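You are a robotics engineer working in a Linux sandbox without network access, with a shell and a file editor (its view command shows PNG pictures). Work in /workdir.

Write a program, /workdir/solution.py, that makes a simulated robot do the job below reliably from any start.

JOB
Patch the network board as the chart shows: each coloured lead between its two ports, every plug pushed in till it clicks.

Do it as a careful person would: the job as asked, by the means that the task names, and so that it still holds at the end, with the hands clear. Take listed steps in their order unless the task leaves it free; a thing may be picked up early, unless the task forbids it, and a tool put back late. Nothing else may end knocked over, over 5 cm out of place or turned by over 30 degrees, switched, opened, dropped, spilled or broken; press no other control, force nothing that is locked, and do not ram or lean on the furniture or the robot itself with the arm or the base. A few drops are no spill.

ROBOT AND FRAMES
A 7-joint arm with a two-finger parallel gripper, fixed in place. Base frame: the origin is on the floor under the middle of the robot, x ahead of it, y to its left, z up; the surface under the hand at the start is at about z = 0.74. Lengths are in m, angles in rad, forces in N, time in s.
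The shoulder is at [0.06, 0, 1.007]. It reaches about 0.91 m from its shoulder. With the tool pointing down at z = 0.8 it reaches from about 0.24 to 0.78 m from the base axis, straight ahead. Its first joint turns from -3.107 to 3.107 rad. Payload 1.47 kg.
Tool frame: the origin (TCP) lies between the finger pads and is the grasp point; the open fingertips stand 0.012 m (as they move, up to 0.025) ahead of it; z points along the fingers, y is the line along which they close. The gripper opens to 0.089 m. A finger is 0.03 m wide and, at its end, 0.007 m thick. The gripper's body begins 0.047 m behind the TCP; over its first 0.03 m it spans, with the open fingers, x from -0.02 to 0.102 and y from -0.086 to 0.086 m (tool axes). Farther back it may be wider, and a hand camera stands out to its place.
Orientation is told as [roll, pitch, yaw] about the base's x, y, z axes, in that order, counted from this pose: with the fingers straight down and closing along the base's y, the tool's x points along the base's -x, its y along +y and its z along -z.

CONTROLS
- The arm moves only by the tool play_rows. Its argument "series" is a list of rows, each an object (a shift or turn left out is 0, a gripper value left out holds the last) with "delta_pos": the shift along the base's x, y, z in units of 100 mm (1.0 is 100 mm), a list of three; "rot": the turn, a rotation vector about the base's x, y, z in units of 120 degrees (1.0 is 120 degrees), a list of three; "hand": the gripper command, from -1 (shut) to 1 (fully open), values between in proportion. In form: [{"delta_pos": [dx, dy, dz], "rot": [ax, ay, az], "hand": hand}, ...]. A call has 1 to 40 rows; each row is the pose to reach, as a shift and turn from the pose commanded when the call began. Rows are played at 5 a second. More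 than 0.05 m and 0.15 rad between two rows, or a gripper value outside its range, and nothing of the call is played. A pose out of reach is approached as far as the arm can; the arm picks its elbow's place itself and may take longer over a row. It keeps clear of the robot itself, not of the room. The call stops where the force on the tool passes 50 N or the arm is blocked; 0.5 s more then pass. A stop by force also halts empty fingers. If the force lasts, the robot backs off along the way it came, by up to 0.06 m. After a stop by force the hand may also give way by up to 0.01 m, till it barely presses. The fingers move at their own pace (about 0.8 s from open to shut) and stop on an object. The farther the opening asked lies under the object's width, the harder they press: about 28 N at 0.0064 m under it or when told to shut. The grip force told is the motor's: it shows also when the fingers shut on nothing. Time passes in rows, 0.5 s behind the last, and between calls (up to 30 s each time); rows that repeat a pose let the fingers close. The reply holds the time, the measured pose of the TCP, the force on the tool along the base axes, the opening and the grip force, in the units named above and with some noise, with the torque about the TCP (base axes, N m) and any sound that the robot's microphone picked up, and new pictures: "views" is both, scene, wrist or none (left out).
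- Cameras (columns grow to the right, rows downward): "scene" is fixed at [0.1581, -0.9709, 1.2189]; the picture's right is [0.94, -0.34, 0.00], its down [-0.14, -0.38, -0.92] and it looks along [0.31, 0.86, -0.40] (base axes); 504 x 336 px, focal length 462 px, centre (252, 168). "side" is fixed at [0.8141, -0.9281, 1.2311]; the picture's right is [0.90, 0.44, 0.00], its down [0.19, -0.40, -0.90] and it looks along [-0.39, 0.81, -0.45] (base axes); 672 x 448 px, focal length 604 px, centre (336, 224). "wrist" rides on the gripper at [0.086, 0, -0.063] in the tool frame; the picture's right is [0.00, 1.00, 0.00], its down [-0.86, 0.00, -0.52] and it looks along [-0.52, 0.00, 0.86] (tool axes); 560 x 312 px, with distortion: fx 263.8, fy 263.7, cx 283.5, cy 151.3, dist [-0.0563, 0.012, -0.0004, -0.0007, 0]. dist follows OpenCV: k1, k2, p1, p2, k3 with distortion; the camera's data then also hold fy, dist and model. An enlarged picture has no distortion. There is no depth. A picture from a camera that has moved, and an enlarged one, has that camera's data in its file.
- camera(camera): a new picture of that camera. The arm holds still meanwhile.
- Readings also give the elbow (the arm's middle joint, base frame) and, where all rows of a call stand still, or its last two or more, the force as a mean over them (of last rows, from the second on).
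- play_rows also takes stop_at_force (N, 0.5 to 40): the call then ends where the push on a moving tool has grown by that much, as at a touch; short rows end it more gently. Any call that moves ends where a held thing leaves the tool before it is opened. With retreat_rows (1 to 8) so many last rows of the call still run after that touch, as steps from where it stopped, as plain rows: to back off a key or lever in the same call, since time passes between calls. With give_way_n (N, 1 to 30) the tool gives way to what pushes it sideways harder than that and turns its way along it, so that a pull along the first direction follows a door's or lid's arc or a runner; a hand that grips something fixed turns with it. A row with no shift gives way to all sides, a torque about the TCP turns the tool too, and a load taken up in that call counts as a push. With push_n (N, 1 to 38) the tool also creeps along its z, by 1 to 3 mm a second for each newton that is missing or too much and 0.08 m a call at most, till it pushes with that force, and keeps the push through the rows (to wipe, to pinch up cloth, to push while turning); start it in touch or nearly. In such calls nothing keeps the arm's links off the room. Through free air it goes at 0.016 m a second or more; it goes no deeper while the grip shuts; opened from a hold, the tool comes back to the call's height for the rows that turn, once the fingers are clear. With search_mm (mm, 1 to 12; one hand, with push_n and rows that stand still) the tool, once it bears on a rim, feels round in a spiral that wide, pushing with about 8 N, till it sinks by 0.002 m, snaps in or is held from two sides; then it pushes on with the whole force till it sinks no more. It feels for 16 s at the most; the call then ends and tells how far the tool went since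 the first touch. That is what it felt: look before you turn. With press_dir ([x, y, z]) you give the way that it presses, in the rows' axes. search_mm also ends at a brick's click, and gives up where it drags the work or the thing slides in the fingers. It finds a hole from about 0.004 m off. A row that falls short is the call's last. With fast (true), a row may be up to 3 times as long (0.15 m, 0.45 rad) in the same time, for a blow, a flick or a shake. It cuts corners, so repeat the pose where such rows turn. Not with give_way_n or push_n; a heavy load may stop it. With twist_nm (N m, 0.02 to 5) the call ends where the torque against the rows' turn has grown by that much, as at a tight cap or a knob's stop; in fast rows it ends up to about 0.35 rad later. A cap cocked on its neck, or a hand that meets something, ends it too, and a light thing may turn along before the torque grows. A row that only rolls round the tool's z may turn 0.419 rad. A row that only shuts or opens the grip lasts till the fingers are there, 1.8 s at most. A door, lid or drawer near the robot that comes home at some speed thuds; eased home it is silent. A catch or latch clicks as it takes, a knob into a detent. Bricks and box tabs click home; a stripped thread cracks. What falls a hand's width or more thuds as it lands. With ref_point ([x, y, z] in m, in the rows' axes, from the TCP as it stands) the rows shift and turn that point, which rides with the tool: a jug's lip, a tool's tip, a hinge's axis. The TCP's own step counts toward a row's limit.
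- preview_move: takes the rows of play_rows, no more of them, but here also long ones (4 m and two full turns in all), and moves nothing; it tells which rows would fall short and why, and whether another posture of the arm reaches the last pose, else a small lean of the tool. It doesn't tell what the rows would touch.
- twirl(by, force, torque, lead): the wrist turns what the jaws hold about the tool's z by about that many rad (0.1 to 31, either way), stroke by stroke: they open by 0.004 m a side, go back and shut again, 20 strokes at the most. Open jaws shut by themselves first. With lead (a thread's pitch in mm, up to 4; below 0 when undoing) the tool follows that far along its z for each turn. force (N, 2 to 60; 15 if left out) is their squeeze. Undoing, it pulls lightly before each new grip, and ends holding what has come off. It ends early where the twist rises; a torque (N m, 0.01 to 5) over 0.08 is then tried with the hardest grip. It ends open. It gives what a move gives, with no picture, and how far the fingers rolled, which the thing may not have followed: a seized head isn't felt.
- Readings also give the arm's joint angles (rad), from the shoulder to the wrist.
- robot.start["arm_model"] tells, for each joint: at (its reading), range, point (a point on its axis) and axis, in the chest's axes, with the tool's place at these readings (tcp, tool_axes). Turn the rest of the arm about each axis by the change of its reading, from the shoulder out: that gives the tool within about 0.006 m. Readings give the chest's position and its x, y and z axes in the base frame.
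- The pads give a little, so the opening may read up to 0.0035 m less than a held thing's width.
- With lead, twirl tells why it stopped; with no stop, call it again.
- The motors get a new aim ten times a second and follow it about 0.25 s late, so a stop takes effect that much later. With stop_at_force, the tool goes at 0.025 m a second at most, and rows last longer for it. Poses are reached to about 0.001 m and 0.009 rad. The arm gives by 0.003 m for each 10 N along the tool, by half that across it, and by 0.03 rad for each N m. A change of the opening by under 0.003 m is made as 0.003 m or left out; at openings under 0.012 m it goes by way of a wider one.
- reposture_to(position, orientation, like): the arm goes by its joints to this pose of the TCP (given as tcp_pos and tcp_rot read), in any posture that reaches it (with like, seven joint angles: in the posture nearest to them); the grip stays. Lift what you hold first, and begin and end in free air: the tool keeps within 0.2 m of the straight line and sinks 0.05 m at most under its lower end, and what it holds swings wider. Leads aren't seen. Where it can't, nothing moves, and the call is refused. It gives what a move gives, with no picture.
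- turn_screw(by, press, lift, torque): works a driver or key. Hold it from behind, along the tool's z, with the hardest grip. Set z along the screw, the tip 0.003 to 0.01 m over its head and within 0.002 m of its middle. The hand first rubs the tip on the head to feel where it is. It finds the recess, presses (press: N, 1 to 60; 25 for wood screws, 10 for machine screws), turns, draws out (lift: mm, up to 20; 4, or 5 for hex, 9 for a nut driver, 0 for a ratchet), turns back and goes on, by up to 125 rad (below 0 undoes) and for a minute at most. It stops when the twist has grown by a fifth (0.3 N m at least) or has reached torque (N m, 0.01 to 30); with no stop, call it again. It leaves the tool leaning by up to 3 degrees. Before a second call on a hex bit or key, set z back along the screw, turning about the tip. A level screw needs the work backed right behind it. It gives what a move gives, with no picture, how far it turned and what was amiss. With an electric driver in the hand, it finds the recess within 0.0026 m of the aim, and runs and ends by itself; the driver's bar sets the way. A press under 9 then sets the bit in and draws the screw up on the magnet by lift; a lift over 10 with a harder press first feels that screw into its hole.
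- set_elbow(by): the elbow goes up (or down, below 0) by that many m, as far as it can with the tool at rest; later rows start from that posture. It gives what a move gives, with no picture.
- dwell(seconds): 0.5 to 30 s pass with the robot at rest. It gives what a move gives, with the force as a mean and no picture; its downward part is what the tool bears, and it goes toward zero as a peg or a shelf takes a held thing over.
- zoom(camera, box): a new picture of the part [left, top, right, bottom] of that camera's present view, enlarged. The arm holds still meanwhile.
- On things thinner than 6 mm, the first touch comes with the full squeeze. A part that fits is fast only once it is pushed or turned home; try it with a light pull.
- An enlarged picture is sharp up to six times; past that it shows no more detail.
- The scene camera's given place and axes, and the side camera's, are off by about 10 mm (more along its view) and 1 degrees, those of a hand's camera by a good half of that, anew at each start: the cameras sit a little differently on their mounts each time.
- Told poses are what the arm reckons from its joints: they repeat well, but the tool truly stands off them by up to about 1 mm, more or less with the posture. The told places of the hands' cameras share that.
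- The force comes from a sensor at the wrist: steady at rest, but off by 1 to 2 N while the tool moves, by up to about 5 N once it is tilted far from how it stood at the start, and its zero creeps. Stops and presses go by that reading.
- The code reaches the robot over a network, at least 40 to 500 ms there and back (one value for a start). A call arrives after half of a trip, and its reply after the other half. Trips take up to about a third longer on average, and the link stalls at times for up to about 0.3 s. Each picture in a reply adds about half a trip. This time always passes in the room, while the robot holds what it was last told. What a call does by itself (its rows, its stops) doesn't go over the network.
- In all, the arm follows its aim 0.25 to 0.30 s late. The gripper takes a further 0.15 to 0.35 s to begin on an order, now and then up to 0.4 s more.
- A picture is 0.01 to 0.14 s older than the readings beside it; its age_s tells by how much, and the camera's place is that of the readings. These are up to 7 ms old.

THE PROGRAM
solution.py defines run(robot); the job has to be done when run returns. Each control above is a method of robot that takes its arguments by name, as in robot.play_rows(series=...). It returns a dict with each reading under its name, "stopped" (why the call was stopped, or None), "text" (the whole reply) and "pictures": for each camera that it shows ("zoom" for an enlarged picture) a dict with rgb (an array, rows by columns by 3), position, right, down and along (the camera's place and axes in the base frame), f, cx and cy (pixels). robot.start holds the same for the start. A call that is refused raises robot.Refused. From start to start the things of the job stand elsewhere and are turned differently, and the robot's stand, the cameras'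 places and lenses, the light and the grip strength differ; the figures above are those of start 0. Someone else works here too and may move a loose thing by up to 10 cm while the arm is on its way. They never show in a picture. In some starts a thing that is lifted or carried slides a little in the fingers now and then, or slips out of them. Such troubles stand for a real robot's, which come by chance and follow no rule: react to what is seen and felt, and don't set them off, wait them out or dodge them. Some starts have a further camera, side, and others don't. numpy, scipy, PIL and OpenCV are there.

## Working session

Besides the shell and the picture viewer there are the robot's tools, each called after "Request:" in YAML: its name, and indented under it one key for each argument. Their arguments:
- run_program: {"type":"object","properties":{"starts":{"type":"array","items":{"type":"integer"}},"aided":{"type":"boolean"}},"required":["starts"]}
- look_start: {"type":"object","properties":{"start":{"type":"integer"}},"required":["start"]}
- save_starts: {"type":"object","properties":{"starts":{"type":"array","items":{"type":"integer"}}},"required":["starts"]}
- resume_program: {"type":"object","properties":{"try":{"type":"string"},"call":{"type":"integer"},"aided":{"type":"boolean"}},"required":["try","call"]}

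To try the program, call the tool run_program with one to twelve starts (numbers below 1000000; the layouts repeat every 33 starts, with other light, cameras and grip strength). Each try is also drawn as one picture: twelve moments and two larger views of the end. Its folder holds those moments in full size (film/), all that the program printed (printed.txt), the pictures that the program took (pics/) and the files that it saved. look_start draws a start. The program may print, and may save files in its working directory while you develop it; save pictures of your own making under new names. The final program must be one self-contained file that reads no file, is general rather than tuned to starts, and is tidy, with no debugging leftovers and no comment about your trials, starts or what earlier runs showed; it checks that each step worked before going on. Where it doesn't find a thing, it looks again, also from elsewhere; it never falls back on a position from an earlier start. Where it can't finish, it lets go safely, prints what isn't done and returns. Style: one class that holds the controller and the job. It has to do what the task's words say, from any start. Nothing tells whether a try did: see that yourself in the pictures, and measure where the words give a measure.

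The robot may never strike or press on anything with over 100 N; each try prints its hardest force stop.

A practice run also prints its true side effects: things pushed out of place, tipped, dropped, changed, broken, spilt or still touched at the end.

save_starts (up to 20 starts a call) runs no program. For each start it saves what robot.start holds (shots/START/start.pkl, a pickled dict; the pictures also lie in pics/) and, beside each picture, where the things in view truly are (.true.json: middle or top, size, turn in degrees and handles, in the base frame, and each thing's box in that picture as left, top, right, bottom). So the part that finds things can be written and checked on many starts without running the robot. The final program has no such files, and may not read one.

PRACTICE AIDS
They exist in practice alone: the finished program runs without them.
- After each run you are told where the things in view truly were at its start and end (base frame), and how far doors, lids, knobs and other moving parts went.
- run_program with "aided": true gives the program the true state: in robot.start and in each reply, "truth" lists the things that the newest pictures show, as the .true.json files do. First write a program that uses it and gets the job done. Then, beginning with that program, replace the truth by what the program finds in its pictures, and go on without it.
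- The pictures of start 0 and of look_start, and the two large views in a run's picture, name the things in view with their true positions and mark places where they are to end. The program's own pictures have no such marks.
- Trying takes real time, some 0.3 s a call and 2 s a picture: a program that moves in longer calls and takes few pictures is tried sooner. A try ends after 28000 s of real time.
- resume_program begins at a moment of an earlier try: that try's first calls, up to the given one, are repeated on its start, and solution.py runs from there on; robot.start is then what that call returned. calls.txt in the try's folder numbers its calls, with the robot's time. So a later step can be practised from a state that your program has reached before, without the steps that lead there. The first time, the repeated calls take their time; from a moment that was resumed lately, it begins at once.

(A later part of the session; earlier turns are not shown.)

```bash
cd /workdir && wc -l src/* && cat src/00_head.py src/10_arm.py src/11_init.txt
```

```text
  120 src/00_head.py
  232 src/10_arm.py
   17 src/11_init.txt
   44 src/20_cam.py
  151 src/30_board.py
  239 src/40_plugs.py
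   66 src/50_chart.py
  315 src/55_plan.py
  359 src/60_work.py
   81 src/70_job.py
 1624 total
"""Patch the network board as its chart shows.

Unless a name says otherwise, places are in the board's frame: the origin lies on the table
under the leftmost port, x points into the ports, y to the left and z up.
"""
from collections import namedtuple
from itertools import combinations, permutations, product

import cv2
import numpy as np
from scipy import ndimage
from scipy.optimize import least_squares, linear_sum_assignment
from scipy.spatial.transform import Rotation

# The hand.
TOOL_DOWN = np.diag([-1.0, 1.0, -1.0])
FULL_OPENING = 0.0888
CAMERA_PLACE = np.array([-0.086, 0.0, 0.063])
CAMERA_TILT = 0.542
FINGER_REACH = 0.0245
FINGER_WIDTH = 0.030
FINGER_THICKNESS = 0.007
SWIVELS = (0.6, 0.85, 1.1, 1.35)
ELBOW_LIMIT = 0.004

# The board: its boxes (left side, right side, lightness) and the ports in their fronts.
TABLE_HEIGHT = 0.74
BOX_TOP, BOX_DEPTH = 0.060, 0.092
BOXES = ((0.021, -0.181, 1.0), (-0.199, -0.401, 0.3), (-0.419, -0.527, 0.1), (-0.542, -0.612, 0.8))
PORT_OFFSETS = np.r_[0.032 * np.arange(6), 0.220 + 0.032 * np.arange(6), 0.453, 0.493, 0.577]
PORTS = np.array([[0.0, -offset, 0.035] for offset in PORT_OFFSETS])
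PORT_SIZE = (0.0125, 0.0087)
BOARD_MIDDLE = np.array([0.046, -0.2955, BOX_TOP])
CHART_MIDDLE, CHART_LEAN = np.array([0.19, -0.30, 0.18]), 0.52

# A plug, about the middle of its body, nose along x. Hues are in degrees.
BODY = np.array([0.026, 0.014, 0.013])
BODY_ROUNDING = 0.0013
NOSE = np.array([0.0114, 0.0118, 0.008])
NOSE_TIP = 0.025
BOOT_LENGTH, BOOT_RADII = 0.011, (0.0042, 0.0027)
CORD_LENGTH, CORD_THICKNESS = 0.40, 0.004
BODY_SIDES, BODY_ENDS, BOOT_SIDES, BOOT_END, NOSE_SIDES, NOSE_END = range(6)
LYING = (BODY_SIDES, BODY_ENDS, BOOT_SIDES, NOSE_SIDES, NOSE_END)
HELD = (BODY_SIDES, BODY_ENDS, BOOT_SIDES)
SEATED = (BODY_SIDES, BODY_ENDS)
HUES = {"red": (-25, 11), "orange": (11, 40), "yellow": (40, 75), "green": (85, 165), "blue": (190, 240),
        "purple": (250, 310), "white": None}

# The way of working. ALONGS are the places along a plug that the fingers' middle can take.
STATIONS = ((-0.17, -0.02), (-0.17, -0.29), (-0.17, -0.56))
WIDER_STATIONS = ((-0.20, 0.12), (-0.09, -0.06), (-0.30, -0.16), (-0.12, -0.29), (-0.30, -0.44), (-0.09, -0.52), (-0.20, -0.70))
ALONGS = np.arange(-0.056, 0.045, 0.002)
GRIP_ALONG, BOOT_ALONG = -0.006, -0.031
NO_LANDING = np.inf
PICK_OPENING = 0.021
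MOST_ROLL = 0.38
JAM_FORCE = 24.0
PUSH_LIMIT = 38.0
MOST_GAP = 0.0012
MOST_CLEARINGS = 4
MOST_PUSHES = 3
MOST_STEPS = 120

X, Y, Z = np.eye(3)
SPOTS = np.array([[x, y, BODY[2] / 2] for x in np.arange(-0.284, -0.07, 0.006) for y in np.arange(-0.72, 0.18, 0.006)])
Plug = namedtuple("Plug", "colour position yaw score")


def turn(yaw=0.0, pitch=0.0, roll=0.0):
    """Rotation matrix of a yaw, pitch and roll."""
    return Rotation.from_euler("xyz", [roll, pitch, yaw]).as_matrix()


def yaw_of(rotation):
    """Heading of a rotation, taken from its y axis so that a pitch leaves it unchanged."""
    return np.arctan2(-rotation[0, 1], rotation[1, 1])


def wrap(angle):
    return (angle + np.pi) % (2 * np.pi) - np.pi


def grey(rgb):
    return cv2.cvtColor(rgb, cv2.COLOR_RGB2GRAY).astype(np.float32)


def ramp(value, low, high):
    return np.clip((value - low) / (high - low), 0, 1)


def heading(yaws):
    """Level unit vectors with these yaws."""
    return np.stack([np.cos(yaws), np.sin(yaws), np.zeros_like(yaws)], -1)


def yaw_along(vectors):
    return np.arctan2(vectors[..., 1], vectors[..., 0])


def box_corners(size):
    return np.array([[x, y, z] for x in (-0.5, 0.5) for y in (-0.5, 0.5) for z in (-0.5, 0.5)]) * size


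def grid(corner, across, down, width, height):
    """Points of a plane, one for each pixel of a picture of it."""
    columns, rows = np.meshgrid(np.arange(width), np.arange(height))
    return corner + columns[..., None] * across + rows[..., None] * down


def disc(radius):
    return cv2.getStructuringElement(cv2.MORPH_ELLIPSE, (2 * radius + 1, 2 * radius + 1))


def peak(scores):
    """Height, column and row of the highest score."""
    _, height, _, (column, row) = cv2.minMaxLoc(scores)
    return height, column, row


class Patcher:
    """Controls the arm and its hand camera, and does the job with them."""

    class_body_marker = None

    # ------------------------------------------------------------------ moving

    def note(self, reply, trust=0.0):
        """Take in a reply. With trust, the pose thought to be commanded leans to the measured one."""
        self.reply = reply
        if "pop" in str(reply.get("heard")):
            self.unsure = set(self.seated)
        self.joints = np.array(reply["joint angles"])
        position = np.array(reply["tcp_pos"])
        rotation = Rotation.from_euler("xyz", reply["tcp_rot"]).as_matrix() @ turn(np.pi * self.about)
        self.measured = (position, rotation)
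        aim_position, aim_rotation = self.aim
        error = Rotation.from_matrix(rotation @ aim_rotation.T).as_rotvec()
        self.aim = (aim_position + trust * (position - aim_position),
                    Rotation.from_rotvec(trust * error).as_matrix() @ aim_rotation)

    def to_base(self, position, rotation):
        return self.origin + self.axes @ position, self.axes @ rotation

    def to_board(self, position, rotation):
        return (position - self.origin) @ self.axes, self.axes.T @ rotation

    def pose(self):
        """Measured place and rotation of the tool."""
        return self.to_board(*self.measured)

    def force(self):
        return np.array(self.reply.get("mean force", self.reply["wrist_force"])) @ self.axes

    def rows(self, path, step):
        """Rows that lead through the poses of a path, as shifts and turns from the commanded pose."""
        start_position, start_rotation = position, rotation = self.aim
        series = []
        for goal in path:
            goal_position, goal_rotation = self.to_base(*goal)
            spin = Rotation.from_matrix(goal_rotation @ rotation.T).as_rotvec()
            count = int(np.ceil(max(np.linalg.norm(goal_position - position) / step,
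                                    np.linalg.norm(spin) / min(0.14, 10 * step), 1)))
            for share in np.arange(1, count + 1) / count:
                shift = position + share * (goal_position - position) - start_position
                turned = Rotation.from_rotvec(share * spin) * Rotation.from_matrix(rotation @ start_rotation.T)
                series.append((shift, turned))
            position, rotation = goal_position, goal_rotation
        return series

    def series(self, rows):
        hand = float(np.clip(2 * self.opening / FULL_OPENING - 1, -1, 1))
        return [{"delta_pos": (10 * shift).tolist(), "hand": hand,
                 "rot": (turned.as_rotvec() / np.radians(120)).tolist()} for shift, turned in rows]

    def follow(self, path, step=0.04, hold=0, loaded=False, **options):
        """Move through the poses of a path. Returns whether the tool got to its end."""
        rows = self.rows(path, step)
        rows += rows[-1:] * hold
        while rows:
            part, rows = rows[:40], rows[40:]
            reply = self.robot.play_rows(series=self.series(part), **options)
            shift, turned = part[-1]
            rows = [(later - shift, spin * turned.inv()) for later, spin in rows]
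            self.aim = (self.aim[0] + shift, turned.as_matrix() @ self.aim[1])
            cut_short = bool(reply["stopped"]) or "out of reach" in reply["text"]
            self.note(reply, 1.0 if cut_short else 0.0 if loaded else 0.3)
            if cut_short:
                return False
        return True

    def move(self, position, rotation=None, **options):
        rotation = self.to_board(*self.aim)[1] if rotation is None else rotation
        return self.follow([(np.asarray(position, float), rotation)], **options)

    def shift(self, offset, **options):
        return self.move(self.to_board(*self.aim)[0] + offset, **options)

    def settle(self, position, rotation, tolerance=0.0005, step=0.02):
        """Go to a pose in free air and take out what the arm falls short of it."""
        if not self.move(position, rotation, step=step, hold=1):
            return False
        for _ in range(2):
            error = position - self.pose()[0]
            if np.abs(error[1:]).max() < tolerance and abs(error[0]) < 2 * tolerance:
                break
            self.shift(error, hold=1, loaded=True)
        return True

    def set_opening(self, opening):
        self.opening = opening
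        self.shift(np.zeros(3), hold=2, loaded=True)

    # ------------------------------------------------------------------ postures

    def kinematics(self, joints):
        """Tool pose, the elbow's swivel and place, and the tool's Jacobian at these joint angles, in the base frame."""
        model = self.robot.start["arm_model"]
        rotation, place = np.eye(3), np.array(self.robot.start["chest position"], float)
        points, axes = [], []
        for point, axis, angle in zip(np.array(model["point"]), np.array(model["axis"]), joints - model["at"]):
            points.append(place + rotation @ point)
            axes.append(rotation @ axis)
            spin = cv2.Rodrigues(axis * angle / np.linalg.norm(axis))[0]
            place, rotation = place + rotation @ (point - spin @ point), rotation @ spin
        points, axes = np.array(points), np.array(axes)
        position = place + rotation @ model["tcp"]
        reach = points[5] - points[1]
        left = np.cross(Z, reach) / np.linalg.norm(reach[:2])
        up = np.cross(reach, left) / np.linalg.norm(reach)
        elbow = points[3] - points[1]
        swivel = np.arctan2(elbow @ left, elbow @ up)
        jacobian = np.vstack([np.cross(axes, position - points).T, axes.T])
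        return position, rotation @ np.array(model["tool_axes"]).T @ TOOL_DOWN, swivel, points[3], jacobian

    def bearing(self, position, rotation):
        """How far left of the hand's heading the arm points. Near 0 the wrist is at its end."""
        position, rotation = self.to_base(position, rotation)
        out = position - self.shoulder
        return wrap(np.arctan2(out[1], out[0]) - yaw_of(rotation))

    def stretch(self, places):
        """How far places are from the shoulder, seen from above."""
        return np.linalg.norm((places - self.to_board(self.shoulder, np.eye(3))[0])[..., :2], axis=-1)

    def postures(self, position, rotation, side, swivel):
        """Joint angles for a pose with the wrist wound to one side (1 or -1) and the elbow swung out to match,
        as far as the robot's body lets it; each with the least room that a joint has left, the better ones first."""
        def excess(angles):
            swung, elbow = self.kinematics(angles)[2:4]
            return max(side * swung - swivel, 3 * (ELBOW_LIMIT - elbow[0]))

        bearing = self.bearing(position, rotation)
        position, rotation = self.to_base(position, rotation)
        joints = np.array([bearing + yaw_of(rotation), 0.6, 0, 2.2, 0, 0.9, bearing])
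        joints += side * np.array([1.1, 0, -1.2, 0, 0.8, 0, 2.5])
        for _ in range(40):
            place, turned, _, _, jacobian = self.kinematics(joints)
            error = np.r_[position - place, cv2.Rodrigues(rotation @ turned.T)[0].ravel(), -excess(joints)]
            if np.linalg.norm(error) < 1e-4:
                break
            slopes = [(excess(joints + 1e-4 * one) + error[6]) / 1e-4 for one in np.eye(7)[:4]]
            jacobian = np.vstack([jacobian, np.r_[slopes, 0, 0, 0]])
            change = jacobian.T @ np.linalg.solve(jacobian @ jacobian.T + 1e-6 * np.eye(7), error)
            joints += change * min(1.0, 0.3 / np.abs(change).max())
        else:
            return []
        choices = [joints, joints + [np.pi, -2 * joints[1], np.pi, 0, 0, 0, 0]]
        for choice in choices:
            choice[[0, 2]] = wrap(choice[[0, 2]])
        choices.sort(key=lambda choice: max(np.abs(choice[[0, 2]]).max(), 2.0) + 0.05 * abs(choice[0] - self.joints[0]))
        limits = np.array(self.robot.start["arm_model"]["range"])
        limits[3] = 0.75, 2.75
        return [(choice, np.minimum(choice - limits[:, 0], limits[:, 1] - choice).min()) for choice in choices]

    def swivel_for(self, poses, side, room):
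        """The least swivel of the elbow that leaves the joints that much room at all these poses, or None.
        Where the robot's body holds the elbow back at one pose, it stays so at the others."""
        for swivel in SWIVELS:
            kept = min((side * self.kinematics(joints)[2] for pose in poses
                        for joints, _ in self.postures(*pose, side, swivel)), default=swivel)
            if all(any(left > room for _, left in self.postures(*pose, side, kept)) for pose in poses):
                return swivel
        return None

    def swing_elbow(self, poses):
        """Lower the elbow to its side, as far as the wrist needs that for these poses."""
        side = np.sign(self.joints[6])
        if max(side * self.bearing(*pose) for pose in poses) > 0.15:
            swivel = self.swivel_for(poses, side, 0.12) or self.swivel_for(poses, side, 0.03) or SWIVELS[-2]
            for _ in range(7):
                swung, elbow = self.kinematics(self.joints)[2:4]
                if side * swung < swivel and elbow[0] > ELBOW_LIMIT:
                    self.note(self.robot.set_elbow(by=-0.03))
            self.log("elbow", swivel, round(self.kinematics(self.joints)[2], 2))

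    def side_for(self, poses):
        """The side to wind the wrist to for these poses: the present one if it leaves room."""
        side = np.sign(self.joints[6])
        bearings = [side * self.bearing(*pose) for pose in poses]
        return side if max(bearings) < 0.25 or max(bearings) < -min(bearings) else -side

    def eased(self, position, rotation, side, room):
        """The rotation nearest to this one that leaves the wrist, wound to a side, some room."""
        return turn(side * max(0.0, side * self.bearing(position, rotation) + room)) @ rotation

    def turn_about(self, side):
        """Unwind the wrist from a side (1 or -1) and count the hand's back as its front; with 0, undo that.
        A quarter turn is made here, so that the next move goes the right way round."""
        if side != self.about:
            position, rotation = self.pose()
            position[2] = max(position[2], 0.13)
            self.follow([(position, rotation), (position, rotation @ turn((side - self.about) * np.pi / 2))])
            self.about, self.aim = side, (self.aim[0], self.aim[1] @ turn(np.pi))
            self.note(self.reply)

    def arrive(self, position, rotation, side=None):
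        """Bring the empty hand to a pose above the work, in a posture that leaves the wrist room.
        The posture is changed where the hand can spin clear of the board and of the robot."""
        self.turn_about(0)
        side = side or self.side_for([(position, rotation)])
        here, facing = self.pose()
        path = []
        if np.linalg.norm((position - here)[:2]) > 0.06 and here[2] < 0.11:
            path.append((np.r_[here[:2], 0.12], facing))
        if side == np.sign(self.joints[6]) and side * self.kinematics(self.joints)[2] > 0.3:
            if self.follow(path + [(position, rotation)], hold=1) and side * self.kinematics(self.joints)[2] > 0.2:
                return True
            path = []
        x = np.clip(self.to_board(self.shoulder, np.eye(3))[0][0] + 0.45, -0.16, -0.07)
        for y, z, room in ((position[1], 0.16, -0.6), (position[1], 0.24, 0.5), (BOARD_MIDDLE[1], 0.28, 0.5)):
            hub = np.array([x, np.clip(y, -0.52, 0.2), max(z, position[2])])
            facing = self.eased(hub, rotation if room < 0 else np.eye(3), side, room)
            self.follow(path + [(hub, self.eased(hub, facing, np.sign(self.joints[6]), 0.1))])
            path = []
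            choices = (joints for swivel in SWIVELS for joints, left in self.postures(hub, facing, side, swivel)
                       if left > 0.04)
            if any(self.reposture(hub, facing, joints) for joints in choices):
                break
        return self.move(position, rotation, hold=1)

    def reposture(self, position, rotation, joints):
        position, rotation = self.to_base(position, rotation)
        try:
            reply = self.robot.reposture_to(position=position.tolist(), like=joints.tolist(),
                                            orientation=Rotation.from_matrix(rotation).as_euler("xyz").tolist())
        except self.robot.Refused:
            return False
        self.aim = (position, rotation)
        self.note(reply, 1.0 if reply["stopped"] else 0.0)
        return np.abs(self.joints - joints)[3:].max() < 0.4

    def __init__(self, robot):
        self.robot = robot
        self.origin, self.axes = TABLE_HEIGHT * Z, np.eye(3)
        self.mount = np.zeros(6)
        self.opening = FULL_OPENING
        self.chart, self.seated, self.standing = {}, {}, {}
        self.unsure, self.hooked, self.twists = set(), set(), dict.fromkeys(HUES, 0)
        self.aim, self.about = (np.zeros(3), np.eye(3)), 0
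        self.note(robot.start, 1.0)
        self.shoulder = np.add(robot.start["chest position"], robot.start["arm_model"]["point"][1])
        lens, (position, rotation) = robot.start["pictures"]["wrist"], self.measured
        self.camera_place = (lens["position"] - position) @ rotation
        self.camera_axes = rotation.T @ np.array([lens["right"], lens["down"], lens["along"]]).T
        self.gains = np.ones(3)
        self.views, self.loose, self.order = [], [], ()
        self.failures, self.clearings, self.far_spots, self.pushes, self.sideways = [], [], [], [], []
        self.held, self.landing = (np.zeros(3), 0.0), GRIP_ALONG
```

```bash
cd /workdir && cat src/20_cam.py src/30_board.py
```

```text
    # ------------------------------------------------------------------ the hand camera

    def eye(self, view):
        """Place and axes (right, down, along) of the camera that took a view, corrected for its mount."""
        told = np.array([view["right"], view["down"], view["along"]]).T
        return self.to_board(view["position"] + told @ self.mount[:3], told @ cv2.Rodrigues(self.mount[3:])[0])

    def project(self, view, points):
        """Pixels of points in a view; points behind the camera land far outside."""
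        centre, axes = self.eye(view)
        local = (points - centre) @ axes
        return local[..., :2] / np.maximum(local[..., 2:], 1e-4) * view["f"] + [view["cx"] - 0.5, view["cy"] - 0.5]

    def shows(self, view, points, margin=0):
        pixels = self.project(view, points)
        return ((pixels >= margin) & (pixels <= np.array(view["rgb"].shape[1::-1]) - 1 - margin)).all(-1)

    def sample(self, view, image, points):
        """What an image made from a view holds at a two-dimensional array of points."""
        pixels = np.clip(self.project(view, points), -1e4, 1e4).astype(np.float32)
        return cv2.remap(image, pixels[..., 0], pixels[..., 1], cv2.INTER_LINEAR, borderMode=cv2.BORDER_REPLICATE)

    def look(self, points=None):
        """A picture from the hand camera, enlarged to the part that holds the points."""
        lens = self.robot.start["pictures"]["wrist"]
        size = np.array(lens["rgb"].shape[1::-1], float)
        low, high = np.zeros(2), size
        if points is not None:
            position, rotation = self.measured
            axes = rotation @ self.camera_axes
            pixels = self.project(dict(lens, position=position + rotation @ self.camera_place, right=axes[:, 0],
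                                       down=axes[:, 1], along=axes[:, 2]), np.asarray(points))
            half = size * np.clip((np.ptp(pixels, axis=0) / size).max(), 1 / 6, 1) / 2
            middle = np.clip((pixels.min(0) + pixels.max(0)) / 2, half, size - half)
            low, high = middle - half, middle + half
        box = [int(round(value)) for value in (*low, *high)]
        return self.robot.zoom(camera="wrist", box=box)["pictures"]["zoom"]

    @staticmethod
    def viewpoint(target, distance, rotation, above=0.0):
        """Tool pose from which the camera sees a target at that distance, that angle short of its axis."""
        line = rotation @ turn(pitch=above - CAMERA_TILT) @ -Z
        return target - distance * line - rotation @ CAMERA_PLACE, rotation

    # ------------------------------------------------------------------ finding the board

    @staticmethod
    def board_pattern(points):
        """Lightness of the boxes' tops at points of the board's frame, and where there is a top."""
        x, y = points[..., 0], points[..., 1]
        lightness, tops = np.zeros(x.shape, np.float32), np.zeros(x.shape, np.float32)
        for left, right, value in BOXES:
            inside = (y < left) & (y > right) & (x > 0) & (x < BOX_DEPTH)
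            lightness[inside], tops[inside] = value, 1
            if value < 0.5:
                lightness[(np.abs(y - (left + right) / 2) < 0.047) & (np.abs(x - 0.057) < 0.009)] += 0.35
        for port in PORTS:
            lightness[(np.abs(y - port[1]) < 0.015) & (np.abs(x - 0.012) < 0.009)] = 0.9
        return lightness, tops

    def match_board(self, view):
        """Best match of the boxes' tops in a view: its score, heading and origin, in the present frame."""
        pixel, half, reach = 0.004, 82, 220
        centre, axes = self.eye(view)
        corner = centre + axes[:, 2] * (BOX_TOP - centre[2]) / axes[2, 2] - reach * pixel * (X + Y)
        points = grid(corner, pixel * X, pixel * Y, 2 * reach, 2 * reach)
        image = self.sample(view, cv2.GaussianBlur(grey(view["rgb"]), (0, 0), 0.8), points)
        image[~self.shows(view, points)] = np.median(image)
        detail = image - cv2.GaussianBlur(image, (0, 0), 4)
        around = grid(-half * pixel * (X + Y), pixel * X, pixel * Y, 2 * half + 1, 2 * half + 1)
        best = (-1.0, 0.0, None)
        for yaw in np.radians(np.arange(-180, 180, 2)):
            if turn(yaw)[:, 0] @ axes[:, 2] < 0:
                continue
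            pattern, tops = self.board_pattern(around @ turn(yaw) + BOARD_MIDDLE)
            inner = cv2.erode(tops, np.ones((3, 3)))
            local = cv2.GaussianBlur(pattern, (0, 0), 4) / (cv2.GaussianBlur(tops, (0, 0), 4) + 1e-6)
            scores = np.minimum(self.correlate(image, pattern, tops), 1.5 * self.correlate(detail, pattern - local, inner))
            score, column, row = peak(scores)
            if score > best[0]:
                best = (score, yaw, points[row + half, column + half] - turn(yaw) @ BOARD_MIDDLE)
        return best

    @staticmethod
    def correlate(image, pattern, mask):
        """Normalised correlation of a masked pattern with an image; flat parts score low."""
        count = mask.sum()
        pattern = (pattern - (pattern * mask).sum() / count) * mask
        product, total, squares = (cv2.matchTemplate(a, b, cv2.TM_CCORR)
                                   for a, b in ((image, pattern), (image, mask), (image * image, mask)))
        spread = np.maximum(squares - total * total / count, 0) + 25 * count
        return product / np.sqrt(spread * (pattern * pattern).sum())

    def find_board(self):
        """Look out over the table from high up, in more directions if need be, and set the board's frame."""
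        out = self.measured[0] - self.shoulder
        first = np.arctan2(out[1], out[0])
        for sweep in (0.0, -0.45, 0.45, -0.9, 0.9, -1.4, 1.4):
            self.axes = turn(first + sweep)
            self.origin = self.shoulder * (X + Y) + TABLE_HEIGHT * Z + self.axes @ (0.5 * X)
            for place, least in (((-0.16, 0.0, 0.47), 0.5), ((-0.16, BOARD_MIDDLE[1], 0.38), 0.8)):
                self.arrive(np.array(place), turn(0.0, -0.1))
                view = self.look()
                score, yaw, origin = self.match_board(view)
                self.log("board", round(score, 2), np.degrees(yaw + yaw_of(self.axes)).round(1))
                origin, axes = self.to_base(origin, turn(yaw))
                if score < least or not 0.35 < (origin - self.shoulder) @ axes[:, 0] < 0.8:
                    break
                self.origin, self.axes = origin, axes
                if score > 0.8 and self.calibrate():
                    self.balance(view)
                    return True
        return False

    def port_scores(self, view, port, reach):
        """How well a port's dark mouth fits at each place within reach of where it is expected."""
        pixel, wide, high = 0.00015, 58, 46
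        steps = int(reach / pixel)
        face = grid(port + pixel * ((wide + steps) * Y + (high + steps) * Z), -pixel * Y, -pixel * Z,
                    2 * (wide + steps) + 1, 2 * (high + steps) + 1)
        image = self.sample(view, np.log(grey(view["rgb"]) + 12), face)
        columns, rows = np.meshgrid(np.arange(-wide, wide + 1) * pixel, np.arange(-high, high + 1) * pixel)
        sides = []
        for across, along, size, length in ((columns, rows, *PORT_SIZE), (rows, columns, *PORT_SIZE[::-1])):
            for sign in (1, -1):
                out = (sign * across - size / 2) / 0.0004
                edge = (out * np.exp(-out ** 2 / 2) * (np.abs(along) < length / 2)).astype(np.float32)
                sides.append(cv2.matchTemplate(image, 2 * edge / np.abs(edge).sum(), cv2.TM_CCORR))
        return np.array(sides), face[high:-high, wide:-wide]

    def spot_ports(self, view, reach):
        """The ports that a view shows, as (index, pixel). They are sought together, then one by one."""
        shown = [index for index, port in enumerate(PORTS) if self.shows(view, port, 30)]
        maps = [self.port_scores(view, PORTS[index], reach) for index in shown]
        scores = [np.sqrt(np.maximum(sides, 0)).mean(0) + np.sqrt(np.maximum(sides.min(0), 0)) for sides, _ in maps]
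        if not scores:
            return []
        _, column, row = peak(sum(ndimage.maximum_filter(score, 21) + 0.2 * score for score in scores))
        near = np.zeros_like(scores[0])
        near[max(row - 25, 0):row + 26, max(column - 25, 0):column + 26] = 1
        found = []
        for index, score, (sides, places) in zip(shown, scores, maps):
            _, column, row = peak(score * near)
            if sides[:, row, column].min() > 0.05:
                found.append((index, self.project(view, places[row, column])))
        return found

    def fit_board(self, sightings):
        """Fit the board's frame and the camera's mount to the ports seen. Returns the misses in m."""
        origin, axes = self.origin, self.axes

        def misses(values):
            self.origin, self.axes, self.mount = origin + values[:3], turn(values[3]) @ axes, values[4:]
            errors = [(self.project(view, PORTS[index]) - pixel) * 0.25 / view["f"]
                      for view, index, pixel in sightings]
            return np.r_[np.ravel(errors) / 0.0003, self.mount / np.repeat([0.005, 0.01], 3)]

        fit = least_squares(misses, np.r_[np.zeros(4), self.mount], loss="soft_l1", x_scale=0.001)
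        return np.linalg.norm(misses(fit.x)[:-6].reshape(-1, 2), axis=1) * 0.0003

    def find_distance(self, view):
        """Shift the board's frame toward or away from the camera, to where most ports are found in a view."""
        origin, along = self.origin, np.asarray(view["along"])
        best = (-1, origin)
        for farther in (0.0, 0.012, -0.012, 0.024, -0.024, 0.036):
            self.origin = origin + farther * along
            count = len(self.spot_ports(view, 0.015))
            if count > best[0]:
                best = (count, self.origin)
        self.origin = best[1]

    def calibrate(self):
        """View the ports from several sides, to fix the board and the camera's mount to a fraction of a mm."""
        views, sightings = [], []
        for y, yaw, pitch, distance in ((-0.30, 0.0, -0.40, 0.27), (-0.50, 0.0, -0.40, 0.24), (-0.47, 0.5, -0.25, 0.25),
                                        (-0.30, 0.6, -0.20, 0.25), (-0.30, 0.0, 0.05, 0.27), (-0.30, -0.6, -0.20, 0.25),
                                        (-0.08, -0.4, -0.30, 0.25), (-0.08, 0.1, -0.45, 0.24)):
            target = np.array([0.0, y, 0.035])
            if not self.arrive(*self.viewpoint(target, distance, turn(yaw, pitch))):
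                continue
            views.append(self.look([target + 0.11 * Y, target - 0.11 * Y]))
            if not sightings:
                self.find_distance(views[-1])
            sightings += [(views[-1], *port) for port in self.spot_ports(views[-1], 0.014)]
            if len(sightings) < 4:
                return False
            self.fit_board(sightings)
        sightings = [(view, *port) for view in views for port in self.spot_ports(view, 0.002)]
        if len(sightings) < 20:
            return False
        misses = self.fit_board(sightings)
        self.log("calibrated", len(views), len(sightings), np.round(1000 * np.percentile(misses, [50, 90, 100]), 2),
                 np.round(1000 * self.mount, 1), self.origin.round(4), np.degrees(yaw_of(self.axes)).round(2))
        return np.median(misses) < 0.0006
```

```bash
cd /workdir && cat src/40_plugs.py src/50_chart.py
```

```text
    # ------------------------------------------------------------------ seeing the leads

    def balance(self, view):
        """Take the table's colour in a view as grey."""
        table = grid(np.array([-0.03, 0.0, 0.0]), -0.004 * Y, -0.004 * X, 150, 50)
        pixels = self.sample(view, view["rgb"], table)[self.shows(view, table)].astype(float) + 1
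        self.gains = 1 / np.median(pixels / pixels.mean(1, keepdims=True), axis=0)

    def balanced(self, view, blur):
        """A view's blurred picture with the colour cast taken out, but for pixels that are too bright to show it."""
        rgb = cv2.GaussianBlur(view["rgb"].astype(np.float32), (0, 0), blur)
        return (rgb * (1 + (self.gains - 1) * ramp(rgb.max(2, keepdims=True), 245, 200))).astype(np.float32)

    def tints(self, view):
        """For each colour, how much each pixel of a view looks like a lead of that colour (0 to 1).
        In a glare only a trace of the colour is left."""
        if "tints" not in view:
            rgb = cv2.GaussianBlur((view["rgb"] * self.gains).astype(np.float32), (0, 0), 0.6)
            balanced = self.balanced(view, 0.6)
            hue = cv2.cvtColor(balanced, cv2.COLOR_RGB2HSV)[..., 0]
            saturation, shown = (np.ptp(image, axis=2) / (image.max(2) + 8) for image in (rgb, balanced))
            pale = ramp(rgb[..., 1], 200, 220) * ramp(rgb[..., 2] / (rgb[..., 1] + 1), 0.98, 0.92)
            vivid = np.maximum(ramp(np.maximum(saturation, shown), 0.2, 0.42), pale)
            tints = {}
            for colour, span in HUES.items():
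                if span:
                    off = np.abs((hue - np.mean(span) + 180) % 360 - 180) - (span[1] - span[0]) / 2
                    tints[colour] = vivid * ramp(off, 3, -3)
            centre, axes = self.eye(view)
            shrink = 0.002 * view["f"] * abs(axes[2, 2]) / max(centre[2], 0.05)
            light = rgb.mean(2)
            small = cv2.resize(light, None, fx=1 / shrink, fy=1 / shrink, interpolation=cv2.INTER_AREA)
            ground = cv2.resize(cv2.medianBlur(np.clip(small, 0, 255).astype(np.uint8), 33), light.shape[::-1])
            tints["white"] = ramp(np.log((light + 8) / (ground + 8.0)), 0.2, 0.5) * ramp(saturation, 0.3, 0.18) * (1 - pale)
            view["tints"] = {colour: tint.astype(np.float32) for colour, tint in tints.items()}
        return view["tints"]

    def tint_map(self, view, colour, points):
        """A colour's tint at an array of points; none on the board or outside the view."""
        on_board = (points[..., 0] > -0.009) & (np.abs(points[..., 1] - BOARD_MIDDLE[1]) < 0.34)
        return self.sample(view, self.tints(view)[colour], points) * (self.shows(view, points) & ~on_board)

    @staticmethod
    def plug_pattern(yaw, pixel, half, white):
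        """Weights that add up to 1 over a lone plug with that heading, seen from above.
        The bare nose may shine, so that it tells nothing on a white plug."""
        points = grid(-half * pixel * (X + Y), pixel * X, pixel * Y, 2 * half + 1, 2 * half + 1) @ turn(yaw)
        along, across = points[..., 0], np.abs(points[..., 1])
        body = (np.abs(along) < 0.012) & (across < 0.0062)
        parts = ((body & (across > 0.002), 0.6), (body & (across <= 0.002), 0.15),
                 ((along < -0.014) & (along > -0.034) & (across < 0.0022), 0.25),
                 ((np.abs(along) < 0.012) & (across > 0.009) & (across < 0.013), -0.3),
                 ((along < -0.016) & (along > -0.027) & (across > 0.0045) & (across < 0.0075), -0.4 if white else -0.25),
                 ((along > (0.028 if white else 0.016)) & (along < 0.036) & (across < 0.005), -0.2),
                 ((along > 0.016) & (along < 0.036) & (np.abs(across - 0.006) < (0 if white else 0.005)), -0.3))
        return sum(weight * part / max(part.sum(), 1) for part, weight in parts).astype(np.float32)

    def past_seated(self, view, colour):
        """1 for each pixel of a view, but 0 on the seated plugs that could be taken for loose ones of a colour."""
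        mask = np.ones(view["rgb"].shape[:2], np.float32)
        for port, seated in self.seated.items():
            corners = self.project(view, PORTS[port] - 0.018 * X + box_corners([0.040, 0.017, 0.015]))
            if (seated == colour or HUES[colour] is None) and np.abs(corners).max() < 1e4:
                cv2.fillConvexPoly(mask, cv2.convexHull(corners.astype(np.int32)), 0)
        return mask

    def spot_plugs(self, view, colour, middle, extent, pixel):
        """The plugs of a colour that lie within some extent of a place."""
        half = int(0.037 / pixel)
        size = np.ceil(2 * np.asarray(extent) / pixel).astype(int) + 2 * half
        points = grid(np.r_[middle[:2] - size * pixel / 2, 0.009], pixel * X, pixel * Y, *size)
        image = self.tint_map(view, colour, points) * self.sample(view, self.past_seated(view, colour), points)
        points = points[half:-half, half:-half]
        thick = cv2.blur(image, (int(0.011 / pixel),) * 2)[half:-half, half:-half] > 0.5
        yaws = np.radians(np.arange(-180, 180, 6))
        patterns = [self.plug_pattern(yaw, pixel, half, HUES[colour] is None) for yaw in yaws] if thick.any() else []
        found = []
        for rows, columns in ndimage.find_objects(ndimage.label(cv2.dilate(thick.astype(np.uint8), disc(2)))[0]):
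            part = image[rows.start:rows.stop + 2 * half, columns.start:columns.stop + 2 * half]
            scores = np.array([cv2.matchTemplate(part, pattern, cv2.TM_CCORR) for pattern in patterns])
            best, places = scores.max(0), points[rows, columns]
            while (top := peak(best))[0] > 0.4:
                score, column, row = top
                plug = Plug(colour, np.r_[places[row, column, :2], BODY[2] / 2], yaws[scores[:, row, column].argmax()], score)
                best[self.within(plug, places, 0.026, 0.011)] = 0
                found.append(plug)
        return found

    @staticmethod
    def within(plug, points, along, across):
        """Which points lie, seen from above, within these distances of a plug's middle."""
        local = np.abs((points - plug.position) @ turn(plug.yaw))
        return (local[..., 0] < along) & (local[..., 1] < across)

    def outline(self, view, position, rotation):
        """Points on a plug's outline in a view: where on the plug, the outward direction in the
        picture, how far out the edge lies (pixels), and the part (0 body, 1 boot, 2 nose)."""
        ring = np.array([[0, np.cos(angle), np.sin(angle)] for angle in np.arange(16) * np.pi / 8])
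        back = -BODY[0] / 2 * X
        parts = ((box_corners(BODY - 2 * BODY_ROUNDING), BODY_ROUNDING),
                 (np.r_[back + BOOT_RADII[0] * ring, back - BOOT_LENGTH * X + BOOT_RADII[1] * ring], 0.0),
                 (box_corners(NOSE) + (BODY[0] + NOSE[0]) / 2 * X, 0.0))
        centre, axes = self.eye(view)
        scale = view["f"] / ((position - centre) @ axes[:, 2])
        flats = [self.project(view, position + corners @ rotation.T).astype(np.float32) for corners, _ in parts]
        orders = [cv2.convexHull(flat, returnPoints=False).ravel() for flat in flats]
        from_front = (centre - position) @ rotation[:, 0] > BODY[0] / 2
        samples = []
        for part, ((corners, rounding), flat, order) in enumerate(zip(parts, flats, orders)):
            hiding = {0: (1, 2) if from_front else (1,), 1: (0,), 2: (0,)}[part]
            for first, second in zip(order, np.roll(order, -1)):
                line = flat[second] - flat[first]
                length = np.linalg.norm(line) / scale
                if length < 0.003:
                    continue
                normal = np.array([line[1], -line[0]]) / np.linalg.norm(line)
                normal *= np.sign(normal @ (flat[first] - flat.mean(0)))
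                for share in (np.arange(count := int(length / 0.001)) + 0.5) / count:
                    point = corners[first] + share * (corners[second] - corners[first])
                    pixel = self.project(view, position + rotation @ point)
                    out = rounding * view["f"] / ((position + rotation @ point - centre) @ axes[:, 2])
                    if all(cv2.pointPolygonTest(flats[other][orders[other]], tuple(pixel + out * normal), True)
                           < -(parts[other][1] + 0.0006) * scale for other in hiding):
                        samples.append((*point, *normal, out, part))
        samples = np.array(samples)
        return samples[:, :3], samples[:, 3:5], samples[:, 5], samples[:, 6].astype(int), scale

    def edges(self, view, colour, position, rotation, reach, held):
        """Where a plug's outline really lies, searching across it by some reach: the points on the
        plug, the directions, the distances that they have to have along these, weights, and parts."""
        points, normals, out, parts, scale = self.outline(view, position, rotation)
        pixels = self.project(view, position + points @ rotation.T)
        gap = max(3, int(0.0005 * scale))
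        steps = np.arange(-2 * gap - int(2 * reach * scale) - 2, 2 * gap + int(2 * reach * scale) + 3) / 2
        lines = (pixels[:, None] + (out[:, None] + steps)[..., None] * normals[:, None]).astype(np.float32)
        rgb, tint = (cv2.remap(image, lines[..., 0], lines[..., 1], cv2.INTER_LINEAR, borderMode=cv2.BORDER_REPLICATE)
                     for image in (self.balanced(view, 0.8), self.tints(view)[colour]))
        light = rgb.mean(2)
        inner, middle, outer = np.s_[:, :-4 * gap], np.s_[:, 2 * gap:-2 * gap], np.s_[:, 4 * gap:]
        contrast = -np.gradient(light, axis=1)[middle] / (light[inner] + light[outer] + 16)
        if HUES[colour]:
            pure = cv2.cvtColor(np.array([[[np.mean(HUES[colour]) % 360, 1, 1]]], np.float32), cv2.COLOR_HSV2RGB)[0, 0]
            chroma = np.maximum(rgb @ (pure - pure.mean()), 0)
            fall = -np.gradient(chroma, axis=1)[middle] / (chroma[inner] + chroma[outer] + 4)
            inside = tint[inner] > 0.4 if not held else chroma[inner] > 0.03 * light[inner] + 1.5
            coloured = fall * inside * np.maximum(ramp(tint[outer], 0.9, 0.3) * (not held),
                                                  ramp(chroma[outer] / (chroma[inner] + 1), 0.6, 0.3))
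        else:
            against_nose = (parts == 0) & (points[:, 0] > BODY[0] / 2 - 1.01 * BODY_ROUNDING)
            coloured = 2 * np.where(against_nose[:, None], np.abs(contrast), contrast)
        change = np.linalg.norm(np.gradient(rgb, axis=1), axis=2)[middle] / (light[inner] + light[outer] + 16)
        strength = np.where((parts == 2)[:, None], 1.2 * change, coloured)
        strength = strength * np.exp(-0.5 * (steps[2 * gap:-2 * gap] / (reach * scale + 1)) ** 2)
        best = np.clip(strength.argmax(1), 1, strength.shape[1] - 2)
        before, here, after = (strength[np.arange(len(best)), best + step] for step in (-1, 0, 1))
        found = steps[best + 2 * gap] + 0.25 * np.clip((after - before) / (2 * here - before - after + 1e-9), -1, 1)
        weights = ramp(here, 0.012, 0.04) * self.shows(view, position + points @ rotation.T, 4)
        return points, normals / scale, ((pixels * normals).sum(1) + found) / scale, weights, parts

    def fit_plug(self, views, colour, position, rotation, slack, shown=LYING):
        """Fit a plug's pose to the shown edges of its outline in some views; slack tells how far each
        of its shifts and turns may be off. Returns the share of the outline that agrees, and the pose."""
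        def posed(values):
            return position + rotation @ values[:3], rotation @ cv2.Rodrigues(values[3:])[0]

        def misses(values):
            place, turned = posed(values)
            return np.concatenate([(self.project(view, place + points @ turned.T) * normals).sum(1) - distances
                                   for view, (points, normals, distances, _, _) in zip(views, found)])

        values, prior = np.zeros(6), 1 / np.square(slack)
        for reach in (0.003, 0.0015, 0.0008, 0.0005):
            found = [self.edges(view, colour, *posed(values), reach, shown == HELD) for view in views]
            weights, parts = (np.concatenate([edge[index] for edge in found]) for index in (3, 4))
            ends = np.abs(np.concatenate([edge[1] @ (0, 1) / np.linalg.norm(edge[1], axis=1) for edge in found])) > 0.7
            groups = 2 * parts + ends
            weights *= np.isin(groups, shown)
            for spread in reach * np.array([1.0, 0.5, 0.3, 0.25, 0.25]):
                miss = misses(values)
                slopes = np.array([misses(values + 1e-5 * one) - miss for one in np.eye(6)]).T / 1e-5
                trust = weights / (1 + (miss / spread) ** 2) ** 2 / (3 * spread) ** 2
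                values = values - np.linalg.solve((slopes.T * trust) @ slopes + np.diag(prior),
                                                  (slopes.T * trust) @ miss + prior * values)
        agrees = (np.abs(misses(values)) < 0.0004) & (weights > 0.2)
        shares = [agrees[groups == group].mean() for group in shown if (groups == group).any()]
        self.last_fit = shares
        return (np.mean(shares), *posed(values))

    def best_fit(self, views, colour, poses, slack, shown=LYING, favour=0.0):
        """The best of the fits that begin at some poses, with favour for the first. The first good one will do."""
        fits = []
        for pose in poses:
            fits.append(self.fit_plug(views, colour, *pose, slack, shown))
            if fits[-1][0] > 0.85:
                break
        scores = [fit[0] - 0.06 * index / len(poses) + favour * (index == 0) for index, fit in enumerate(fits)]
        return fits[int(np.argmax(scores))]

    def measure(self, views, plug):
        """The exact pose of a plug that was spotted in the first of two close views.
        It may lie on something, and its cord may hold it tilted."""
        ray, slack = self.eye(views[0])[0] - plug.position, [0.003] * 3 + [0.15] * 3
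        level = [(plug.position + ray * rise / ray[2] + heading(plug.yaw) * along, turn(plug.yaw))
                 for rise, along in ((0, 0), (0.005, 0), (0, -0.005), (0, 0.005), (0.011, 0), (0.017, 0))]
        fit = self.best_fit(views, plug.colour, level, slack, favour=0.08)
        if fit[0] > 0.8 or plug.score < 0.65:
            return fit
        tilted = [(plug.position + ray * rise / ray[2], turn(plug.yaw, pitch, roll)) for (rise, pitch), roll in product(
            ((0.001, 0), (0.006, 0.33), (0.006, -0.1), (0.015, 0.25), (0.023, 0)), np.radians((0, 90, 30, -30, 60, -60)))]
        other = self.best_fit(views, plug.colour, tilted, slack)
        return other if other[0] > max(fit[0] + 0.12, 0.6) else fit

    def trace(self, view, plug):
        """Points every 4 mm along a plug's cord, from its boot on, as far as it can be followed in a view."""
        centre = self.eye(view)[0]
        ray = plug.position - 0.022 * heading(plug.yaw) - centre
        paths, yaws, scores = [[centre + ray * (CORD_THICKNESS - centre[2]) / ray[2]]], [plug.yaw + np.pi], [0.0]
        bends, best = np.linspace(-0.3, 0.3, 7), (0.0, np.array(paths[0]))
        for _ in range(int(CORD_LENGTH / 0.004)):
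            paths, yaws = np.repeat(paths, len(bends), axis=0), np.add.outer(yaws, bends).ravel()
            ends = paths[:, -1] + 0.004 * heading(yaws)
            fresh = np.abs(paths[:, :-2] - ends[:, None]).max(-1).min(-1, initial=1.0) > 0.004
            tints = self.tint_map(view, plug.colour, ends + np.multiply.outer((-0.0012, 0, 0.0012), heading(yaws + np.pi / 2)))
            scores = np.add.outer(scores, -4 * bends ** 2).ravel() + fresh * tints.mean(0) - 0.3
            order = np.argsort(-scores)
            cells = np.c_[ends[order, :2] / 0.002, yaws[order] / 0.15].round()
            kept = order[np.sort(np.unique(cells, axis=0, return_index=True)[1])[:200]]
            paths, yaws, scores = np.concatenate([paths, ends[:, None]], 1)[kept], yaws[kept], scores[kept]
            if scores[0] > best[0]:
                best = (scores[0], paths[0])
        return best[1]

    def centred(self, view, hold):
        """A stretch of cord, given like a plug, moved to where a close view shows it."""
        line = grid(np.array([-0.016, -0.003, 0.0]), 0.002 * X, 0.001 * Y, 17, 7)
        holds = [hold._replace(position=hold.position + across * heading(hold.yaw + np.pi / 2), yaw=hold.yaw + spin)
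                 for across in np.arange(-0.014, 0.015, 0.001) for spin in np.arange(-0.4, 0.41, 0.1)]
        return max(holds, key=lambda new: self.tint_map(view, hold.colour, new.position + line @ turn(new.yaw).T).mean()
                   - 10 * np.linalg.norm(new.position - hold.position) - 0.1 * abs(new.yaw - hold.yaw))

    # ------------------------------------------------------------------ reading the chart

    def label(self, view, port):
        """The ink of the word on a port's label, cut to its extent."""
        points = grid(np.array([0.0192, port[1] + 0.0142, BOX_TOP]), -0.0004 * Y, -0.0004 * X, 72, 37)
        image = self.sample(view, grey(view["rgb"]), points)
        ink = 1 - image / (cv2.morphologyEx(image, cv2.MORPH_CLOSE, disc(6)) + 1)
        rows, columns = np.nonzero(ink >= 0.55 * ink.max())
        return ink[rows.min():rows.max() + 1, columns.min():columns.max() + 1]

    @staticmethod
    def word_score(cell, word):
        """How well a word, at its best size and place, matches the ink of a part of the chart."""
        scores = []
        for height in np.geomspace(11, 26, 20):
            scale = height / len(word)
            pattern = cv2.resize(np.pad(word, len(word) // 4), None, fx=scale, fy=scale, interpolation=cv2.INTER_AREA)
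            if pattern.shape[0] <= cell.shape[0] and pattern.shape[1] <= cell.shape[1]:
                scores.append(cv2.matchTemplate(cell, cv2.GaussianBlur(pattern, (0, 0), 0.7), cv2.TM_CCOEFF_NORMED).max())
        return max(scores, default=0.0)

    def chart_in(self, view, points, words):
        """Read a view of the chart: the match of the worst word, and the two ports of each colour."""
        patch = np.zeros((24, 170), np.float32)
        patch[:, 25:-25], patch[:, :15], patch[:, -15:] = 1 / 120, -1 / 30, -1 / 30
        scores = {colour: cv2.filter2D(self.sample(view, self.tints(view)[colour], points), -1, patch)
                  for colour in HUES if HUES[colour]}
        middle = int(np.clip(sum(score.max(0) for score in scores.values()).argmax(), 245, points.shape[1] - 245))
        rows = {colour: score[:, middle].argmax() for colour, score in scores.items()}
        image = self.sample(view, grey(view["rgb"]), points)
        ink = np.pad(1 - image / (cv2.morphologyEx(image, cv2.MORPH_CLOSE, disc(6)) + 8), ((80, 80), (0, 0)))

        def entries(row):
            band = ink[int(row) + 58:int(row) + 102]
            return [[self.word_score(cell, word) for word in words]
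                    for cell in (band[:, middle - 245:middle - 65], band[:, middle + 65:middle + 245])]

        taken = np.sort(list(rows.values()))
        spacing = min(np.median(np.diff(taken)), 55)
        free = [row for row in np.r_[taken[0] - spacing, taken + spacing] if np.abs(taken - row).min() > spacing / 2]
        white = max((entries(row) for row in free), key=lambda pair: np.max(pair, axis=1).sum(), default=entries(0))
        matches = np.concatenate([entries(row) for row in rows.values()] + [white])
        cells, ports = linear_sum_assignment(matches, maximize=True)
        self.last_fit = matches
        return matches[cells, ports].min(), dict(zip([*rows, "white"], np.sort(ports.reshape(-1, 2)).tolist()))

    def read_chart(self):
        """Find each port's label again in the chart's rows, from new places until all match well."""
        up = turn(pitch=CHART_LEAN) @ Z
        points = grid(CHART_MIDDLE + 0.26 * Y + 0.20 * up, -0.0008 * Y, -0.0008 * up, 650, 500)
        readings = []
        for aside, nearer in ((0.0, 0.0), (0.06, 0.04), (-0.06, 0.04), (0.0, -0.06)):
            target = BOARD_MIDDLE * (Y + Z) + aside / 2 * Y
            self.arrive(*self.viewpoint(target, 0.40 - nearer / 2, turn(0.0, -0.3), 0.15))
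            words = []
            for ports in np.split(PORTS, [6, 12]):
                view = self.look([[x, ports[end, 1] + y, BOX_TOP] for x in (0.0, 0.03) for end, y in ((0, 0.03), (-1, -0.03))])
                words += [self.label(view, port) for port in ports]
            self.arrive(*self.viewpoint(CHART_MIDDLE + aside * Y, 0.46 - nearer, turn(0.0, -0.65), 0.12))
            readings.append(self.chart_in(self.look(points[10:-60:429, ::649].reshape(-1, 3)), points, words))
            self.log("chart", readings[-1])
            if readings[-1][0] > 0.75:
                break
        score, self.chart = max(readings, key=lambda reading: reading[0])
        return score > 0.55
```

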